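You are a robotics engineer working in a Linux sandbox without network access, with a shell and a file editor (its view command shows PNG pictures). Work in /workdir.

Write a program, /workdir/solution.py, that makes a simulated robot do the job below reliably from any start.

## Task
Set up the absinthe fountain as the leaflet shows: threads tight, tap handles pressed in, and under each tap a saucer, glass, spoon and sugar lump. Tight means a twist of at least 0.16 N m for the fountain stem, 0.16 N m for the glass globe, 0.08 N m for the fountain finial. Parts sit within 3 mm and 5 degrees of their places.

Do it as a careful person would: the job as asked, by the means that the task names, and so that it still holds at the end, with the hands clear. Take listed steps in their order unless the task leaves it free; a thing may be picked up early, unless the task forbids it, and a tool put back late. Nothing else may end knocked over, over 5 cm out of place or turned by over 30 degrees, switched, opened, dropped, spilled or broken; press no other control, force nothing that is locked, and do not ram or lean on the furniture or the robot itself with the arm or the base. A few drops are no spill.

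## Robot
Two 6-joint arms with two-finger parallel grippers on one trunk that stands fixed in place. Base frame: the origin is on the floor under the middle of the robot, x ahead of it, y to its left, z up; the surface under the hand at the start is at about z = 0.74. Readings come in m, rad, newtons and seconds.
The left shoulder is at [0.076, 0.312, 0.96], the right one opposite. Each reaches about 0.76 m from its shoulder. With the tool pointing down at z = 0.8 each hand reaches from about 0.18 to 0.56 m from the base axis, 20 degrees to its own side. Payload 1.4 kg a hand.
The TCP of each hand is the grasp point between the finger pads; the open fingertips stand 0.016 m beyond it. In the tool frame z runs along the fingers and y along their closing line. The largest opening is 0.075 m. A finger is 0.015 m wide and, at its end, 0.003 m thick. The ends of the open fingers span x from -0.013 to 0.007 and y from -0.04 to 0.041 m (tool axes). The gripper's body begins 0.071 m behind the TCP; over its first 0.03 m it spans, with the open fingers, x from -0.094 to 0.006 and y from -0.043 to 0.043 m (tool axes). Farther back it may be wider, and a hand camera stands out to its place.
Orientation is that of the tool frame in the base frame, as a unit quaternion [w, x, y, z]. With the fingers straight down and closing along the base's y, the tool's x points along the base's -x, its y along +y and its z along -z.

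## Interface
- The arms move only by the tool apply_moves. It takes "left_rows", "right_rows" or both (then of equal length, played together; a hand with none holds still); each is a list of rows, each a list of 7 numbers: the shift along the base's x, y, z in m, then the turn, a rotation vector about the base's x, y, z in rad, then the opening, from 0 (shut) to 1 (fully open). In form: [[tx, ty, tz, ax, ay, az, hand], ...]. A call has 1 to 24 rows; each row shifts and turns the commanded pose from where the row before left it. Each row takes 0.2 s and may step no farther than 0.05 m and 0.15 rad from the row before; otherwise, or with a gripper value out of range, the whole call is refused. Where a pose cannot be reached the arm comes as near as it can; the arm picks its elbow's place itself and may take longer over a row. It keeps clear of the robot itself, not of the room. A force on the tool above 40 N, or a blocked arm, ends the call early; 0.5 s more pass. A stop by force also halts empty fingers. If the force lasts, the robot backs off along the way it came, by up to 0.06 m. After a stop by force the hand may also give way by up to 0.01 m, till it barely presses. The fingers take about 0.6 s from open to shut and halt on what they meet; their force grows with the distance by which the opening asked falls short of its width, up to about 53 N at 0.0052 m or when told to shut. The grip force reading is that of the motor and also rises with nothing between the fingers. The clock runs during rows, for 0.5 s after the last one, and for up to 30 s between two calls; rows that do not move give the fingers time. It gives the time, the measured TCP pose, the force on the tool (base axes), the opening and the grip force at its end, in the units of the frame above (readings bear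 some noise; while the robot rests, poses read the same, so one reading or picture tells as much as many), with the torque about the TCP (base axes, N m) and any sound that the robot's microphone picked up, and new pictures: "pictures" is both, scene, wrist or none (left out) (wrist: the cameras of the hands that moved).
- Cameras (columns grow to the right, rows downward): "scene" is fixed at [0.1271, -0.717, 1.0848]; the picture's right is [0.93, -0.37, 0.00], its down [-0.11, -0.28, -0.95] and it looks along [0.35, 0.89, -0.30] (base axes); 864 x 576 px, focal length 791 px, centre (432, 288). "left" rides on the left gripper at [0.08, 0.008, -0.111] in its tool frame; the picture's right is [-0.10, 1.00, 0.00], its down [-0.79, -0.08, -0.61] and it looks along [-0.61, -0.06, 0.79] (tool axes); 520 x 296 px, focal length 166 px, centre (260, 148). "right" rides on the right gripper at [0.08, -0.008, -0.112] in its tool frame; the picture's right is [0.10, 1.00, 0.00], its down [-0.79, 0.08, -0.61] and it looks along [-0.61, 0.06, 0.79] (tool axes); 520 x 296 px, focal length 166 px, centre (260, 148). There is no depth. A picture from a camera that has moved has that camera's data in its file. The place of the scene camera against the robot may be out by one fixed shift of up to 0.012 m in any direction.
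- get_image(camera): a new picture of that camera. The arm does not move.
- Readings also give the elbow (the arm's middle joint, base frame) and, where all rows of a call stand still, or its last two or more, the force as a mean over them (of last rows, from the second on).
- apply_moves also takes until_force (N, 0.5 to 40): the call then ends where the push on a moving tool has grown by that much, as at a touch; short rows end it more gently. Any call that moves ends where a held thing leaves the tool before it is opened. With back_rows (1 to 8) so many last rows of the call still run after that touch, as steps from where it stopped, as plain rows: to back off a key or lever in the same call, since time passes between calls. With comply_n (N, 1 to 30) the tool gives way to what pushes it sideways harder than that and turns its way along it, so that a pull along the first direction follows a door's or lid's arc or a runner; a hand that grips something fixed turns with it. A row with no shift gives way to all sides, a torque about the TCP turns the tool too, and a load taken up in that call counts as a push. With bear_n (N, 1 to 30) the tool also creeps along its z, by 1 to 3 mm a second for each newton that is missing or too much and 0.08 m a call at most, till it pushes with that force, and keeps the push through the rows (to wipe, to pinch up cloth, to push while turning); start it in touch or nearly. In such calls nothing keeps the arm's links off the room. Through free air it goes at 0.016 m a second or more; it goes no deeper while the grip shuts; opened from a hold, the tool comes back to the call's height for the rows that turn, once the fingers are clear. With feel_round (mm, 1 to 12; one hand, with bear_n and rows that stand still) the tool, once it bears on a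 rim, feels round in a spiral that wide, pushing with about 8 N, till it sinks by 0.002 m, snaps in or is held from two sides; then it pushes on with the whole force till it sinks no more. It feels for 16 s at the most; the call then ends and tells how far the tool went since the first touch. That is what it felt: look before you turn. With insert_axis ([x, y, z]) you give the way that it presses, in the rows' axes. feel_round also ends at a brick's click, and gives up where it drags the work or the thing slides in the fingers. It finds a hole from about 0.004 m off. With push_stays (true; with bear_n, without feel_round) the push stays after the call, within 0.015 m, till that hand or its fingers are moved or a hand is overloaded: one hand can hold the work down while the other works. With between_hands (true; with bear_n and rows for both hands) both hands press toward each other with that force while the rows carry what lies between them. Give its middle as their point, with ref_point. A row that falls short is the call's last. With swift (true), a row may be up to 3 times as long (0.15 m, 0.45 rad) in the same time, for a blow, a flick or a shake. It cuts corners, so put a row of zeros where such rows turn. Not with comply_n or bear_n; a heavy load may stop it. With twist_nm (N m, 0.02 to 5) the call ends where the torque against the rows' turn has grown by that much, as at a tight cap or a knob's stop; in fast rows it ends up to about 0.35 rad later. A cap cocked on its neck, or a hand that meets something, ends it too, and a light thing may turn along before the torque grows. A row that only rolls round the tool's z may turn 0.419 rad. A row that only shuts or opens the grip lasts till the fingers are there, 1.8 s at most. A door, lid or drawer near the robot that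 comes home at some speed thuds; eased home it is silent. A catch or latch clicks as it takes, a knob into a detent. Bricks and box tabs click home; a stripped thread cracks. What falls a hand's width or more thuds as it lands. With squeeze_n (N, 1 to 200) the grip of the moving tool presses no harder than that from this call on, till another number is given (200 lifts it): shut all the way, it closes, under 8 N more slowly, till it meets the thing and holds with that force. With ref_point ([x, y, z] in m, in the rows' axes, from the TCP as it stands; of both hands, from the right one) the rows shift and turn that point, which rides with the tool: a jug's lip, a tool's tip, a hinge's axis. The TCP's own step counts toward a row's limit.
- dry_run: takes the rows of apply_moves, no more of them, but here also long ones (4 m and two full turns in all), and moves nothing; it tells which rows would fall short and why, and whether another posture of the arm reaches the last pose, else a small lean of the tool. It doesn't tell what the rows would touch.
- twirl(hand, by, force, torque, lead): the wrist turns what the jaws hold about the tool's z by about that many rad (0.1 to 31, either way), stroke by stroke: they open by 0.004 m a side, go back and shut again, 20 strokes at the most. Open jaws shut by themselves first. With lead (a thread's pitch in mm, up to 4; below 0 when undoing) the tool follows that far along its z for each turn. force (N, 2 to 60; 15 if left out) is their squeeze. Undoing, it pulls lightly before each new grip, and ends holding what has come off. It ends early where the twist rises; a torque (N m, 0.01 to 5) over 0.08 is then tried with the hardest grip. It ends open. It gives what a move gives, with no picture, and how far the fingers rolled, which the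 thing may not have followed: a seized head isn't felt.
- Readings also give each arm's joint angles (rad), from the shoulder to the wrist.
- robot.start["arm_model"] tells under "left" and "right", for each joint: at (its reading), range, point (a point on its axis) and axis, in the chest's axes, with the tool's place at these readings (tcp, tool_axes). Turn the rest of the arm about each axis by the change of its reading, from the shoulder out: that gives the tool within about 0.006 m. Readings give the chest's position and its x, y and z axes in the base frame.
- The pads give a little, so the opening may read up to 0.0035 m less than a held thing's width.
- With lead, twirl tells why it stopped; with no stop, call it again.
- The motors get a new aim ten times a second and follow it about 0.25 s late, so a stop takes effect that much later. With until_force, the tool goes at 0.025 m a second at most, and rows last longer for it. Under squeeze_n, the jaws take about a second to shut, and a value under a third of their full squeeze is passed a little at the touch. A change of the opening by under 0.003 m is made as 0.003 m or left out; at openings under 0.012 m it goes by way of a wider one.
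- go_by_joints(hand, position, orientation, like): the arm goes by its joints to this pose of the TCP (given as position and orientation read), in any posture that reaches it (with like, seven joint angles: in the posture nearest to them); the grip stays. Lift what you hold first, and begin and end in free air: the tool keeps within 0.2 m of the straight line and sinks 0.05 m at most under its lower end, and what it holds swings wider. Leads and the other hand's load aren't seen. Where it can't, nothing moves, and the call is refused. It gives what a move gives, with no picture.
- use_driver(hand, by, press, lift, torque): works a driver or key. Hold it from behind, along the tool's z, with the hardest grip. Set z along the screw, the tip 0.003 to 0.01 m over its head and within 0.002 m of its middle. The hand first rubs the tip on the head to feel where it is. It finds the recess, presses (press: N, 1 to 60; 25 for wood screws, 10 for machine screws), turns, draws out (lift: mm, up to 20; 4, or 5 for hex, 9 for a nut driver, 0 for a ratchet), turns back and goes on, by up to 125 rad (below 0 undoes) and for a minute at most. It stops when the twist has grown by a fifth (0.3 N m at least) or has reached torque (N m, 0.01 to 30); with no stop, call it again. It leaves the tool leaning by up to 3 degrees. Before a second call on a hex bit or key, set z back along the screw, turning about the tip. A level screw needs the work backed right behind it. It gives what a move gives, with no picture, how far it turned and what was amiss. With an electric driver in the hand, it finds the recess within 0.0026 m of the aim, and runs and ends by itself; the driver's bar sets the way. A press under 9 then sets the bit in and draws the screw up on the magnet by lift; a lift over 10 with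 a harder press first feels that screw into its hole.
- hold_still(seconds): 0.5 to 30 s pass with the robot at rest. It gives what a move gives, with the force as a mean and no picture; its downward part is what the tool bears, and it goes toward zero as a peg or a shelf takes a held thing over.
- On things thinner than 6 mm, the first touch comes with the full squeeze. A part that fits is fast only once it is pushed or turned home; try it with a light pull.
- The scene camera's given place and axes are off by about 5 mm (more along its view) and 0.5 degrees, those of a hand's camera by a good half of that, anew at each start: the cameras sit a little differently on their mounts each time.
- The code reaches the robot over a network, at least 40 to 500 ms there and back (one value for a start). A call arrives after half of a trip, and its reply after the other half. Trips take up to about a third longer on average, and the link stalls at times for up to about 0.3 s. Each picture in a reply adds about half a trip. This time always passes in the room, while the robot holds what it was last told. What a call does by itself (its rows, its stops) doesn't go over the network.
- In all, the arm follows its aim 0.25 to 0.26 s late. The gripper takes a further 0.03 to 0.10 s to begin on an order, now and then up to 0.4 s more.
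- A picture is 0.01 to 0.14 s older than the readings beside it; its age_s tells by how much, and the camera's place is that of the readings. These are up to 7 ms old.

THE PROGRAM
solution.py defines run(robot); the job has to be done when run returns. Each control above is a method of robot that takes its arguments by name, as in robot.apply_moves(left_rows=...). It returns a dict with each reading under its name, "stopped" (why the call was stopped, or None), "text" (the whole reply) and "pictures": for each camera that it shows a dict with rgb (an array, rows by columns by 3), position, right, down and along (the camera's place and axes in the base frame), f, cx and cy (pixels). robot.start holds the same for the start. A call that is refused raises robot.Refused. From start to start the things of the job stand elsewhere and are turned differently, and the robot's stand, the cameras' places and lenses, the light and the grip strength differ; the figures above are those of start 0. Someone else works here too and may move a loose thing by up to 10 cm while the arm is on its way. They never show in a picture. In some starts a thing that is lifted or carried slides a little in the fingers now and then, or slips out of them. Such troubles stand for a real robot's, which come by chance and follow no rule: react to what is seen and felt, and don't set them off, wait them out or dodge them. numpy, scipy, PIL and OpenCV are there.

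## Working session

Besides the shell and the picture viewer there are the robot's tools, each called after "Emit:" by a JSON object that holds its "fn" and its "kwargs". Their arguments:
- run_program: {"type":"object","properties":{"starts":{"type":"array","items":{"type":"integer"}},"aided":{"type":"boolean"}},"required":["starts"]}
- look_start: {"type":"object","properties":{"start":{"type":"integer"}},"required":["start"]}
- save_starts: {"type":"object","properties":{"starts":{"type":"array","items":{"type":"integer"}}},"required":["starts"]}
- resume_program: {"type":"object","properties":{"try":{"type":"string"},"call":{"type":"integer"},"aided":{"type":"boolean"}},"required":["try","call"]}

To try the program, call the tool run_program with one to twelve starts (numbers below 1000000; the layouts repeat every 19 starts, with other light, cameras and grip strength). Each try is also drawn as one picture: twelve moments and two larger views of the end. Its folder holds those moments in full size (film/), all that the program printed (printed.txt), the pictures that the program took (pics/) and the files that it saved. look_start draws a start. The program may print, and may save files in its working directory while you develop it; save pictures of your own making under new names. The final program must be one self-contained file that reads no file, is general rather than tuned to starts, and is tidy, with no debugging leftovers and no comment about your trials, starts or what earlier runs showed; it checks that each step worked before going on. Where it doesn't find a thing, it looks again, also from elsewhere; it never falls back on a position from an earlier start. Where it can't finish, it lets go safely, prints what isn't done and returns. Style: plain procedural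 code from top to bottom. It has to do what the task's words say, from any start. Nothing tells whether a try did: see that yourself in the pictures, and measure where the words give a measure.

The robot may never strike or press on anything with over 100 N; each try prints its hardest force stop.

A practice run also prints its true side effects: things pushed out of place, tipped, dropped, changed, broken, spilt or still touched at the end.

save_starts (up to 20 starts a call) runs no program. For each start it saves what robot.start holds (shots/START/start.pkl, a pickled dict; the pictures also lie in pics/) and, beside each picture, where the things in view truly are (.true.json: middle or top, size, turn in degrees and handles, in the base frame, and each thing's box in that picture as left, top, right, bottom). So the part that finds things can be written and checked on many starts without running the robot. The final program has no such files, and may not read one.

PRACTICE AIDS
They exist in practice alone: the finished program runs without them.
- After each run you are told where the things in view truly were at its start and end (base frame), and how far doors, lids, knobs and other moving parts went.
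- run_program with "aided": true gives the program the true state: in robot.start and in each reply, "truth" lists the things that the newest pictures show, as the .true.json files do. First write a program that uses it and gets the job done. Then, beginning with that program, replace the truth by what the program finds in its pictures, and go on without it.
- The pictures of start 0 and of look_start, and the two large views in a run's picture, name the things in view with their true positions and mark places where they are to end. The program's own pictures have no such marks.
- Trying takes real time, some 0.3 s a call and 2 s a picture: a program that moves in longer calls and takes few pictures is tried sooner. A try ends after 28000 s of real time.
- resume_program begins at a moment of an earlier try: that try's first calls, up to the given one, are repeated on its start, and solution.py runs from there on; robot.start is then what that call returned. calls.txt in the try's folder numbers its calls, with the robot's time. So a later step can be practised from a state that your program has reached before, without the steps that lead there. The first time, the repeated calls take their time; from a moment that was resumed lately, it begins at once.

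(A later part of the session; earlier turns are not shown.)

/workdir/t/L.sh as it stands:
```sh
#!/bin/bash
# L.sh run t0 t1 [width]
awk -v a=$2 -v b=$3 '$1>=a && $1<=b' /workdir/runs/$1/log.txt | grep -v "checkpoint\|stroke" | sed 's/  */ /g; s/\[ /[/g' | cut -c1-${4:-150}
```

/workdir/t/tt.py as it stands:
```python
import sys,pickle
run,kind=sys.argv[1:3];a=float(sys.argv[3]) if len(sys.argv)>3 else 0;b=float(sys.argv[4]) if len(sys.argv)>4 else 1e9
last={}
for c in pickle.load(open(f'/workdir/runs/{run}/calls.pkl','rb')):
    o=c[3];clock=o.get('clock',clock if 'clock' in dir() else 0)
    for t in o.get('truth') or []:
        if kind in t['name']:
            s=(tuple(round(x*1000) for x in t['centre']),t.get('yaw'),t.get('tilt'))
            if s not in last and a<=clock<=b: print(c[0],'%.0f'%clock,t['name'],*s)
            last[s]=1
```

```bash
cd /workdir; t/L.sh 044_start39 3700 4050 140 | sed 's/ M\[.*gap/ gap/' | grep -v "place\b" | head -70; python3 t/tt.py 044_start39 lump 3720 4050 | awk '{print $2,$5,$6,$7,$8,$9}' | tr '\n' ';' | cut -c1-2500
```

```text
 3706 shut, expected 15.6 F[-0.6 0. 0.6] gap 15.9 grip 8
 3709 [405] hold sugar 1 d[-0.6 -0.6 -0.3] r[-0. 0.1 -0.1] sup [50] [34]
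 3723 [406] hold sugar 1 d[0.9 -0.4 -0.9] r[-0. 0.5 -0.2] sup [75 35] [39 19]
 3723 [407] align sugar 1 d[0.7 -0.1 -1. ] r[-0. 0.3 -0.1] sup [82 36] [39 17]
 3723 [409] align spoon 1 d[-1.1 0.9 -0.4] r[0. 0. 0.7] sup [42 35] [242 193]
 3726 [411] align sugar 1 d[0.3 0. -0.4] r[-0.1 0. 0. ] sup [82 20] [39 18]
 3726 [413] align spoon 1 d[-0.2 -0.3 -0.5] r[-0. 0. 0.] sup [41 35] [242 192]
 3740 [415] align sugar 1 d[0. -0.1 -0.4] r[-0. -0.5 -0. ] sup [26 30 84] [12 17 40]
 3740 [417] align spoon 1 d[0.8 0.3 -0.1] r[-0. -0.1 0.1] sup [37 43 43] [151 154 236]
 3744 hover [-0.2 -0.1 1.5] F[-1.6 -1.2 -0.8] gap 15.9 grip 8
 3750 [419] inspect sugar 1 d[-0. -0.5 -0.2] r[-0.8 0.3 1.4] sup [62 33] [54 54]
 3750 [421] inspect spoon 1 d[0.9 0.3 0.3] r[-0.1 0. -0.9] sup [44 45] [283 159]
 3750 off [-1.1 -1.1 -0.5] 2.5 deg
 3773 [423] inspect sugar 1 d[0.1 -1.4 -0.7] r[-1.3 -0.4 0.4] sup [61 36 40 35 30] [52 41 38 48 55]
 3773 [425] inspect spoon 1 d[1.3 -0.2 -0.2] r[-0.1 -0.1 -0.5] sup [43 45 36 48 31] [285 158 143 209 213]
 3773 off [-1.5 -1.4 -0.5] 1.6 deg
 3773 TRUE sugar 1 par [-1.9 0. ] nom [0. 2.] z 139 yaw 1 tilt 0
 3773 ===== sugar 1 left c2.2 at [0. 0. 11.1] w16/28 p7/7 to [487.2 102.4 880.3] final
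 3796 shut, expected 15.6 F[0. 0.2 0.3] gap 15.6 grip 7
 3798 [430] hold sugar 1 d[0. 0. 0.] r[0. 0. 0.] sup [0] [0]
 3798 [431] hold again sugar 1 d[0.6 0. 0.1] r[0. -0.1 -0. ] sup [31] [20]
 3798 ===== aside sugar 1 [561.8 -27.6 734. ] 0.3
 3810 [432] hold sugar 1 d[1.6 0.2 1.4] r[0. -0.3 0.1] sup [19] [48]
 3810 [433] hold again sugar 1 d[-0.2 -0.3 -0.1] r[-0.2 -0.4 -0. ] sup [47] [47]
 3810 TROUBLE the sugar 1 moved in the fingers
 3810 ===== aside sugar 1 [577.8 -42.1 735.7] 0.6
 3823 [434] hold sugar 1 d[-0. -0.1 0.1] r[-0.1 -0.2 0. ] sup [44] [46]
 3832 ===== sugar 1 right c2.6 at [0. 0. 11.5] w16/28 p58/22 to [487.2 102.4 880.3] final
 3866 shut, expected 15.6 F[1.6 0.7 -0.3] gap 15.6 grip 4
 3868 [439] hold sugar 1 d[2. -0.9 2.3] r[-0. -1. -0.2] sup [44] [50]
 3886 [440] hold sugar 1 d[0.8 -0. 0.6] r[0.1 -1.2 -0. ] sup [52 14] [46 19]
 3886 [441] align sugar 1 d[-0.1 0. 0.4] r[0. -1. 0.] sup [52 13] [46 17]
 3886 [443] align spoon 1 d[-1.4 -0.9 0.3] r[-0. 0.1 -0.1] sup [47 34] [234 120]
 3895 [445] align sugar 1 d[2.4 -0.2 0.8] r[0.1 0.3 -0.2] sup [55 9] [46 20]
 3895 [447] align spoon 1 d[-0.5 0.1 -0.1] r[0. 0. 0.2] sup [46 34] [245 116]
 3920 [449] align sugar 1 d[-2.1 0.1 -1.5] r[0. -0.4 -0. ] sup [17 28 52] [23 40 45]
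 3920 [451] align spoon 1 d[2. 1.9 -0.4] r[-0. 0. -0.6] sup [36 41 49] [147 222 213]
 3926 hover [0.5 -0. 1.7] F[-1.7 -0.9 0.4] gap 15.6 grip 5
 3932 [453] inspect sugar 1 d[0.8 4.2 0.3] r[-0.9 -0.2 -1.4] sup [69 49] [46 60]
 3932 [455] inspect spoon 1 d[0.4 -0.5 0.1] r[0. 0.1 -0.1] sup [43 41] [224 219]
 3932 off [0.7 4.9 0.2] 1.7 deg
 3950 [457] inspect sugar 1 d[0.9 4.3 -0. ] r[-1.1 -1.2 1.6] sup [71 49 39 40 25] [43 59 72 70 48]
 3950 [459] inspect spoon 1 d[0.7 -0.7 -0. ] r[-0. -0.1 0. ] sup [43 41 32 41 34] [220 220 232 245 180]
 3950 off [0.3 5.2 -0. ] 2.2 deg
 3950 TRUE sugar 1 par [-0.9 6. ] nom [1. 8.] z 139 yaw 1 tilt 0
 3950 ===== sugar 1 right c2.3 at [0. 0. 11.9] w16/28 p2/1 to [487.2 103.4 880. ] final
 3973 shut, expected 15.6 F[-0.1 -0.3 0.2] gap 15.9 grip 5
 3975 [464] hold sugar 1 d[-0.5 0. -0.1] r[-0. 0. 0.] sup [61] [10]
 3983 [465] hold sugar 1 d[-0.1 -0.1 0.1] r[-0. -0. -0.] sup [33 31] [15 8]
 3983 [466] align sugar 1 d[-2.5 0. -0.6] r[0. 0.6 0. ] sup [34 0] [26 0]
 3983 [468] align spoon 1 d[1.8 -2.6 -0.3] r[-0. -0.1 -0.5] sup [32 36] [273 162]
 3989 [470] align sugar 1 d[1. -0. 0.2] r[0. -0. -0.] sup [31 0] [10 0]
 3989 [472] align spoon 1 d[0.6 0. -0.5] r[-0. -0.1 -0.1] sup [36 39] [267 149]
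 4008 [474] align sugar 1 d[-0.5 0. -0.5] r[-0. 0.3 0. ] sup [0 23 41] [0 14 9]
 4008 [476] align spoon 1 d[0.1 -0.1 -0.3] r[0. -0.1 0.3] sup [39 34 36] [130 243 261]
 4014 settle blocked [-0.5 0.2 -1.6] [-2.4 -1.1 -11.9] F[-1.1 -0.5 0.8] gap 15.9 grip 6
 4015 hover [1.1 -0.2 2.9] F[0.1 0.4 0.6] gap 15.9 grip 6
 4021 [478] inspect sugar 1 d[1.6 -1.6 0.1] r[0. -0.7 -1.1] sup [70 41] [26 67]
 4021 [480] inspect spoon 1 d[0. 0.1 0.6] r[-0. 0. -0.8] sup [38 35] [232 263]
 4021 off [1.9 -1.6 -0.6] 0.8 deg
 4045 [482] inspect sugar 1 d[1.8 -2.2 0. ] r[0. -1.2 -2.8] sup [69 42 31 53 40] [26 64 67 66 58]
 4045 [484] inspect spoon 1 d[-0.1 -0.1 0.6] r[0. -0.1 -0.5] sup [38 34 41 40 35] [234 261 219 247 240]
 4045 off [2.1 -1.9 -0.6] 2.6 deg
 4045 TRUE sugar 1 par [2.1 -1.4] nom [4. -1.] z 139 yaw -3 tilt 0
 4045 ===== sugar 1 right c2.3 at [0. 0. 11.9] w16/28 p1/1 to [488.5 101.4 878.9] final
3725 (491, 116, 909) 1.0 1;3726 (491, 116, 900) 1.0 1;3729 (491, 116, 898) 1.0 1;3730 (491, 116, 897) 1.0 1;3739 (490, 116, 897) 1.0 1;3740 (490, 116, 896) 1.0 1;3743 (490, 116, 895) 1.0 1;3744 (492, 116, 897) 1.0 1;3745 (492, 117, 895) 1.0 0;3796 (491, 119, 895) 2.0 0;3798 (492, 118, 904) 2.0 0;3809 (584, -7, 791) 21.0 36;3822 (590, -25, 776) -11.0 36;3823 (591, -25, 776) -11.0 36;3825 (592, -26, 754) -12.0 35;3826 (593, -25, 752) -12.0 35;3829 (587, -24, 748) -12.0 0;3866 (587, -25, 748) -11.0 0;3868 (586, -24, 780) -11.0 0;3873 (458, -123, 1064) 46.0 28;3877 (492, 117, 910) 91.0 30;3888 (491, 113, 906) 91.0 28;3889 (493, 115, 908) 92.0 28;3891 (493, 115, 905) 92.0 28;3892 (491, 115, 902) 91.0 28;3894 (491, 115, 900) 91.0 28;3895 (491, 115, 901) 91.0 28;3898 (492, 115, 903) 91.0 28;3901 (490, 115, 901) 91.0 28;3904 (491, 116, 904) 92.0 28;3906 (492, 116, 904) 92.0 28;3907 (491, 116, 903) 92.0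 28;3910 (490, 115, 902) 91.0 28;3913 (490, 116, 902) 91.0 28;3922 (493, 118, 902) 91.0 28;3923 (494, 119, 900) 91.0 28;3924 (492, 117, 898) 91.0 28;3925 (492, 118, 898) 91.0 28;3926 (493, 118, 899) 91.0 28;3928 (493, 123, 895) 91.0 0;3973 (494, 123, 895) 91.0 1;3974 (493, 123, 901) 91.0 0;3977 (490, 120, 903) 89.0 1;3983 (491, 120, 903) 89.0 1;3986 (494, 116, 906) 88.0 2;3987 (495, 116, 907) 88.0 2;3988 (494, 115, 904) 88.0 2;3989 (494, 115, 897) 88.0 2;3992 (495, 116, 897) 88.0 2;3993 (495, 115, 896) 88.0 2;3994 (495, 116, 895) 88.0 2;3996 (496, 116, 895) 88.0 2;4014 (496, 115, 895) 88.0 2;4017 (496, 115, 895) 88.0 0;4019 (496, 114, 895) 87.0 0;
```

```bash
cd /workdir; cp -r src src_044; wc -l src/*
```

```text
     1 src/ORDER
   206 src/arm.py
   120 src/calib.py
   262 src/find.py
   291 src/grip.py
   496 src/handle.py
    14 src/head.py
   236 src/job.py
   102 src/kin.py
   190 src/look.py
    94 src/parts.py
   239 src/plan.py
    37 src/seats.py
   218 src/sight.py
   162 src/solid.py
    46 src/survey.py
  2714 total
```

```bash
cd /workdir; cat src/head.py src/kin.py src/parts.py
```

```text
"""Sets up the absinthe fountain with two arms, guided by the hand cameras."""
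from itertools import product
from types import SimpleNamespace as Bag

import cv2
import numpy as np
from scipy import linalg, ndimage, sparse
from scipy.spatial import ConvexHull
from scipy.spatial.transform import Rotation

cv2.setNumThreads(1)
rad = np.radians
norm = np.linalg.norm
rng = np.random.default_rng(0)
HANDS = ("left", "right")
SIDE = {"left": 1.0, "right": -1.0}
JOINTS = [0, 1, 3, 4, 5, 6]
Q_LOW = np.array([-2.583, -1.535, 0.035, -1.535, 0.035, -2.059])
Q_HIGH = np.array([3.019, 2.059, 3.054, 1.535, 3.106, 2.059])
SHOULDER_Z = 0.96
UPPER, FORE_X, FORE_Z, WRIST, PALM, CRANK = 0.264, 0.245, 0.06, 0.074, 0.1663, 0.044
EX, EY, EZ = np.eye(3)


def unit(v):
    v = np.asarray(v, float)
    return v / np.maximum(np.linalg.norm(v, axis=-1, keepdims=True), 1e-12)


def rot(v):
    return Rotation.from_rotvec(v).as_matrix()


def rotvec(R):
    return Rotation.from_matrix(R).as_rotvec()


def pose(R=np.eye(3), p=(0, 0, 0)):
    R, p = np.asarray(R, float), np.asarray(p, float)
    T = np.zeros(np.broadcast_shapes(R.shape[:-2], p.shape[:-1]) + (4, 4))
    T[..., :3, :3], T[..., :3, 3], T[..., 3, 3] = R, p, 1
    return T


def inv(T):
    Rt = np.swapaxes(T[..., :3, :3], -1, -2)
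    return pose(Rt, -(Rt @ T[..., :3, 3:])[..., 0])


def carry(T, pts):
    return np.asarray(pts) @ np.swapaxes(T[..., :3, :3], -1, -2) + T[..., None, :3, 3] if np.ndim(pts) > 1 else (T[..., :3, :3] @ pts) + T[..., :3, 3]


def turn_about(point, turn):
    R = rot(turn)
    return pose(R, point - R @ point)


def axis_turn(k, a):
    c, s = np.cos(a), np.sin(a)
    R = np.zeros(np.shape(a) + (3, 3))
    i, j = (k + 1) % 3, (k + 2) % 3
    R[..., k, k], R[..., i, i], R[..., j, j], R[..., i, j], R[..., j, i] = 1, c, c, -s, s
    return R


def links(hand, q):
    """Frames of the turret, upper arm, forearm, wrist, wrist yaw and tool for joint angles q."""
    q, s = np.asarray(q, float), SIDE[hand]
    A = pose(axis_turn(2, -s * q[..., 0]), (0.06, 0.3 * s, SHOULDER_Z))
    B = A @ pose(axis_turn(1, q[..., 1]), (0.02, 0, 0))
    C = B @ pose(axis_turn(1, q[..., 2] - np.pi / 2), (0, 0, UPPER))
    D = C @ pose(axis_turn(1, q[..., 3]), (FORE_X, 0, FORE_Z))
    E = D @ pose(axis_turn(2, s * (q[..., 4] - np.pi / 2)), (WRIST, 0, 0))
    F = E @ pose(axis_turn(0, -s * q[..., 5])) @ pose([[0, 0, 1], [0, 1, 0], [-1, 0, 0]], (PALM, 0, -CRANK))
    return A, B, C, D, E, F


def fk(hand, q):
    return links(hand, q)[5]


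def ik(hand, T):
    """Joint angles for tool poses, and by how much (rad) they stay inside the limits."""
    s = SIDE[hand]
    x, z = T[..., :3, 0], T[..., :3, 2]
    w = T[..., :3, 3] - PALM * z - CRANK * x - (0.06, 0.3 * s, SHOULDER_Z)
    yaw = np.arctan2(w[..., 1], w[..., 0])
    c, n = np.cos(yaw), np.sin(yaw)
    zr, zl = c * z[..., 0] + n * z[..., 1], c * z[..., 1] - n * z[..., 0]
    swing, pitch = np.arcsin(np.clip(zl, -1, 1)), np.arctan2(-z[..., 2], zr)
    pitch = np.where(pitch < -2.0, pitch + 2 * np.pi, pitch)
    r = np.hypot(w[..., 0], w[..., 1]) - 0.02 - WRIST * np.cos(pitch)
    h = w[..., 2] + WRIST * np.sin(pitch)
    fore = np.hypot(FORE_X, FORE_Z)
    bend = (r * r + h * h - UPPER ** 2 - fore ** 2) / (2 * UPPER * fore)
    elbow = np.arccos(np.clip(bend, -1, 1))
    q2 = np.arctan2(r, h) - np.arctan2(fore * np.sin(elbow), UPPER + fore * np.cos(elbow))
    q3 = elbow + np.arctan2(FORE_Z, FORE_X)
    E = axis_turn(2, yaw) @ axis_turn(1, pitch) @ axis_turn(2, swing)
    local = (np.swapaxes(E, -1, -2) @ x[..., None])[..., 0]
    roll = np.arctan2(local[..., 1], -local[..., 2])
    q = np.stack([-s * yaw, q2, q3, pitch - q2 - q3 + np.pi / 2, np.pi / 2 + s * swing, -s * roll], -1)
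    room = np.minimum(q - Q_LOW, Q_HIGH - q).min(-1)
    return q, np.minimum(room, np.where(bend < 1, elbow, (1 - bend) * 10))


def tool_frame(z, y):
    z = unit(z)
    x = unit(np.cross(y, z))
    return np.stack([x, np.cross(z, x), np.broadcast_to(z, x.shape)], -1)


def aim(azimuth, pitch, roll=0.0):
    """Tool orientation pointing along an azimuth, pitched below the level; roll 0 has the camera underneath."""
    return axis_turn(2, azimuth) @ axis_turn(1, np.asarray(pitch) + np.pi / 2) @ axis_turn(2, roll)
GOLD, STEEL, GLASS, WHITE, WOOD, RED, BLUE, BLACK, GREY = range(9)
ALONG_X = (0, 90, 0)
FINGER_CORNERS = [(x, y, z) for z, back, thick in ((16, -9, 3), (-40, -60, 19), (-52, -94, 24), (-68, -94, 24))
                  for x in (6, back) for y in (0, thick)]
FINGERS = {side: shape(hull(np.multiply(FINGER_CORNERS, (1, side, 1)), GREY)) for side in (1, -1)}
HAND_BODY = shape(block((-94, -45, -100), (4, 45, -66), GREY), rod(32, -170, -100, GREY, at(-44)))


def hand_parts(opening):
    return [(form, at(y=500 * side * opening)) for side, form in FINGERS.items()] + [(HAND_BODY, np.eye(4))]


def tap(side):
    turn = at(turn=(0, 0, 90 - 90 * side))
    return [rod(4.9, 15, 79, GOLD, turn @ at(z=9.2, turn=ALONG_X)),
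            lathe([(0, 0), (7.4, 0), (9.3, 3), (9.3, 22.4), (5.8, 22.4), (4.8, 21.4), (4.8, 8), (0, 8)], GOLD, turn @ at(86)),
            rod(3, 93, 111, GOLD, turn @ at(z=9.5, turn=ALONG_X)),
            rod(3, -1, 11, GOLD, turn @ at(111, 0, 9.2, (0, 135, 0))),
            rod(3, -11.8, 3, GOLD, turn @ at(118))]


def edgeless(piece):
    piece.links = piece.links[:0]
    return piece


def part(*pieces, folds=0, mass=0.0, balance=None, rests=((0, 0, 0),), falls=()):
    """A kind of thing, upright as it is assembled.

    Folds counts its like turns about the upright (0: round), and balance is the height of its centre of weight in mm.
    Rests are the ways it lies on the table, each a tilt and a spin in degrees and the height of its support in mm.
    Falls are the tilts at which it may lie only after it has been dropped.
    """
    form = shape(*pieces, folds=folds, mass=mass, rests=[], usual=len(rests))
    form.weight_at = form.skin.mean(0) if balance is None else balance / 1000 * EZ
    for tilt, spin, height in [*rests, *[(tilt, 90, 0) for tilt in falls]]:
        turned = at(turn=(0, tilt, 0)) @ at(turn=(0, 0, spin))
        low = carry(turned, form.links[:, 0])[:, 2].min()
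        form.rests.append(pose(p=np.r_[-carry(turned, form.centre)[:2], height / 1000 - low]) @ turned)
    return form


SHAPES = {
    "leaflet": part(block((0, -210, 0), (2, 210, 304), WHITE, at(z=1, turn=(0, 30, 0))),
                    edgeless(block((2, -210, 0), (192, 210, 1), GREY)),
                    edgeless(hull([(x, y, z) for x, z in ((4, 0), (124, 208), (192, 0)) for y in (-126, 126)], GREY)), folds=1),
    "plinth": part(block((-175, -62.5, 0), (175, 62.5, 20), WHITE),
                   lathe([(0, 20), (3.7, 20), (3.7, 30.5), (2.9, 31.5), (2.9, 33), (0, 33)], GOLD),
                   *[lathe([(36.2, 15), (37.2, 15), (37.2, 20), (36.2, 20)], STEEL, at(x), solid=False) for x in (-118, 118)],
                   folds=2),
    "stem": part(lathe([(4.4, 0), (22.9, 0), (22.9, 5), (15.7, 10), (10.9, 18), (8.9, 30), (9.2, 50), (13.4, 70), (15.5, 90),
                        (13.3, 110), (9.9, 135), (8.5, 160), (8.3, 190), (14.4, 200), (14.4, 210), (4.2, 210), (4.2, 237), (3, 240),
                        (0, 240), (0, 14), (4.4, 14)], GOLD), mass=0.46, balance=96, rests=((0, 0, 0), (92.4, 0, 0))),
    "bar": part(lathe([(5.2, 0), (15.5, 0), (17.8, 3.5), (17.8, 15), (16.3, 18.4), (5.2, 18.4)], GOLD), *tap(1), *tap(-1),
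                folds=2, mass=0.19, rests=((0, 0, 19.7),), falls=(43, 90, 180)),
    "bar stand": part(block((-60, -23.5, 0), (60, 23.5, 15.3), WOOD), rod(15.8, 15.3, 31.5, WOOD), folds=2),
    "washer": part(lathe([(5.4, 0), (15.9, 0), (15.9, 3), (5.4, 3)], RED), mass=0.003, rests=((0, 0, 16), (0, 0, 0))),
    "washer stand": part(lathe([(0, 0), (21.8, 0), (21.8, 6), (8.7, 6), (8.7, 16), (4, 16), (4, 23), (0, 23)], WOOD)),
    "globe": part(lathe([(5, 0), (25, 0), (25, 4), (21, 7), (29, 16), (0, 16), (0, 12), (5, 12)], GOLD),
                  lathe([(30, 16), (43.5, 30), (53.5, 52), (55.5, 72), (50.5, 98), (40, 116), (31.5, 129), (33, 140), (30, 140),
                         (28, 128), (37.5, 114.5), (47.3, 97), (51.7, 72), (49.3, 53), (39.5, 32), (28, 20)], GLASS, inside_from=8),
                  mass=0.43, balance=52, rests=((0, 0, 0), (66, 0, 0)), falls=(58, 75, 84, 93, 101, 112, 180)),
    "handle": part(lathe([(0, 0), (3.7, 0), (4.5, 1), (4.5, 13.7), (7.9, 13.7), (7.9, 17), (0, 17)], GOLD),
                   block((-10.8, -2.7, 17), (10.8, 2.7, 35), BLACK), folds=2, mass=0.015, rests=((105, 90, 0), (0, 0, 4.3))),
    "holder": part(block((-51.5, -20, 0), (51.5, 20, 18), WOOD), folds=2),
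    "guard": part(lathe([(0, 0), (25, 0), (25, 3), (2.9, 4.5), (2.9, 101), (6.7, 101), (6.7, 112.6), (0, 112.6)], STEEL), mass=0.06,
                  falls=(99.5,)),
    "lid": part(lathe([(0, 0), (27.8, 0), (27.8, 7.6), (36.2, 7.6), (36.2, 15.6), (28, 21.5), (14, 26.6), (2.2, 28), (2.2, 36.6),
                       (0, 36.6)], GOLD), mass=0.14, falls=(150,)),
    "finial": part(lathe([(2.4, 0), (9.1, 0), (9.1, 3.2), (6.6, 7), (10.8, 12.2), (10.8, 22.5), (4.7, 30), (0, 33), (0, 10),
                          (2.4, 10)], GOLD), mass=0.04, rests=((90, 0, 0), (0, 0, 0))),
    "saucer": part(lathe([(0, 0), (34.5, 0), (35.5, 5), (50, 15.6), (48.6, 17.8), (33.5, 7.5), (32.5, 4.3), (0, 4.3)], WHITE),
                   lathe([(50, 15.6), (52.3, 15.6), (52.3, 18.2), (48.6, 18.2)], BLUE), mass=0.12, falls=(180,)),
    "glass": part(lathe([(0, 0), (31, 0), (31, 2.5), (10, 7), (7.5, 12), (7.5, 27), (11, 35), (19.5, 43), (22, 55), (19.7, 65), (28, 81),
                         (34.5, 126), (32.5, 126), (25, 80), (15, 60), (0, 42)], GLASS, inside_from=12), mass=0.21, balance=58,
                  falls=(88.2, 180)),
    "spoon": part(slab([(47.5, 0), (19.7, 21), (-27.4, 21), (-42.7, 4.6), (-42.7, -4.6), (-27.4, -21), (19.7, -21)], 0, 2, STEEL),
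                  slab([(-40, 4.6), (-108, 6.6), (-111.3, 3), (-111.3, -3), (-108, -6.6), (-40, -4.6)], 0, 2, STEEL),
                  folds=1, mass=0.025, rests=((0, 0, 12), (0, 0, 0))),
    "rack": part(block((40, -75, 0), (50, 75, 12), WOOD), block((-50, -75, 0), (-40, 75, 12), WOOD),
                 block((-42, -8, 0), (42, 8, 4), WOOD), folds=2),
    "sugar": part(block((-7.8, -7.8, 0), (7.8, 7.8, 16), WHITE), folds=4, mass=0.004, rests=((0, 0, 4), (0, 0, 0))),
    "dish": part(lathe([(0, 0), (34.4, 0), (39, 7.5), (37, 8.2), (32.6, 4), (0, 4)], STEEL)),
}
SHAPES["crowned lid"] = part(*SHAPES["lid"].pieces, Bag(**{**vars(SHAPES["finial"].pieces[0]), "place": at(z=28)}), mass=0.18,
                             falls=(126,))
BALL = part(lathe([(56 * np.sin(a), 56 - 56 * np.cos(a)) for a in np.linspace(0, np.pi, 13)], GLASS), rests=((0, 0, 0), (0, 0, 13)))
KEEP_OFF = shape(block((-130, -130, -200), (130, 130, 0), GREY))
TABLE_HALF = np.array([0.25, 0.6])
TABLE = shape(block((-250, -600, -30), (250, 600, 0), GREY))
SURROUNDINGS = shape(block((-250, -1300, -300), (250, 600, 0), GREY), block((252, -1500, -300), (600, 1500, 900), GREY),
                     block((-250, -1300, 0), (250, -680, 200), GREY),
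                     *[block((x, start, low), (260, end, high), GREY) for start, end in ((-1500, -520), (-40, 1500))
                       for x, low, high in ((198, 94, 126), (222, 126, 900))])
```

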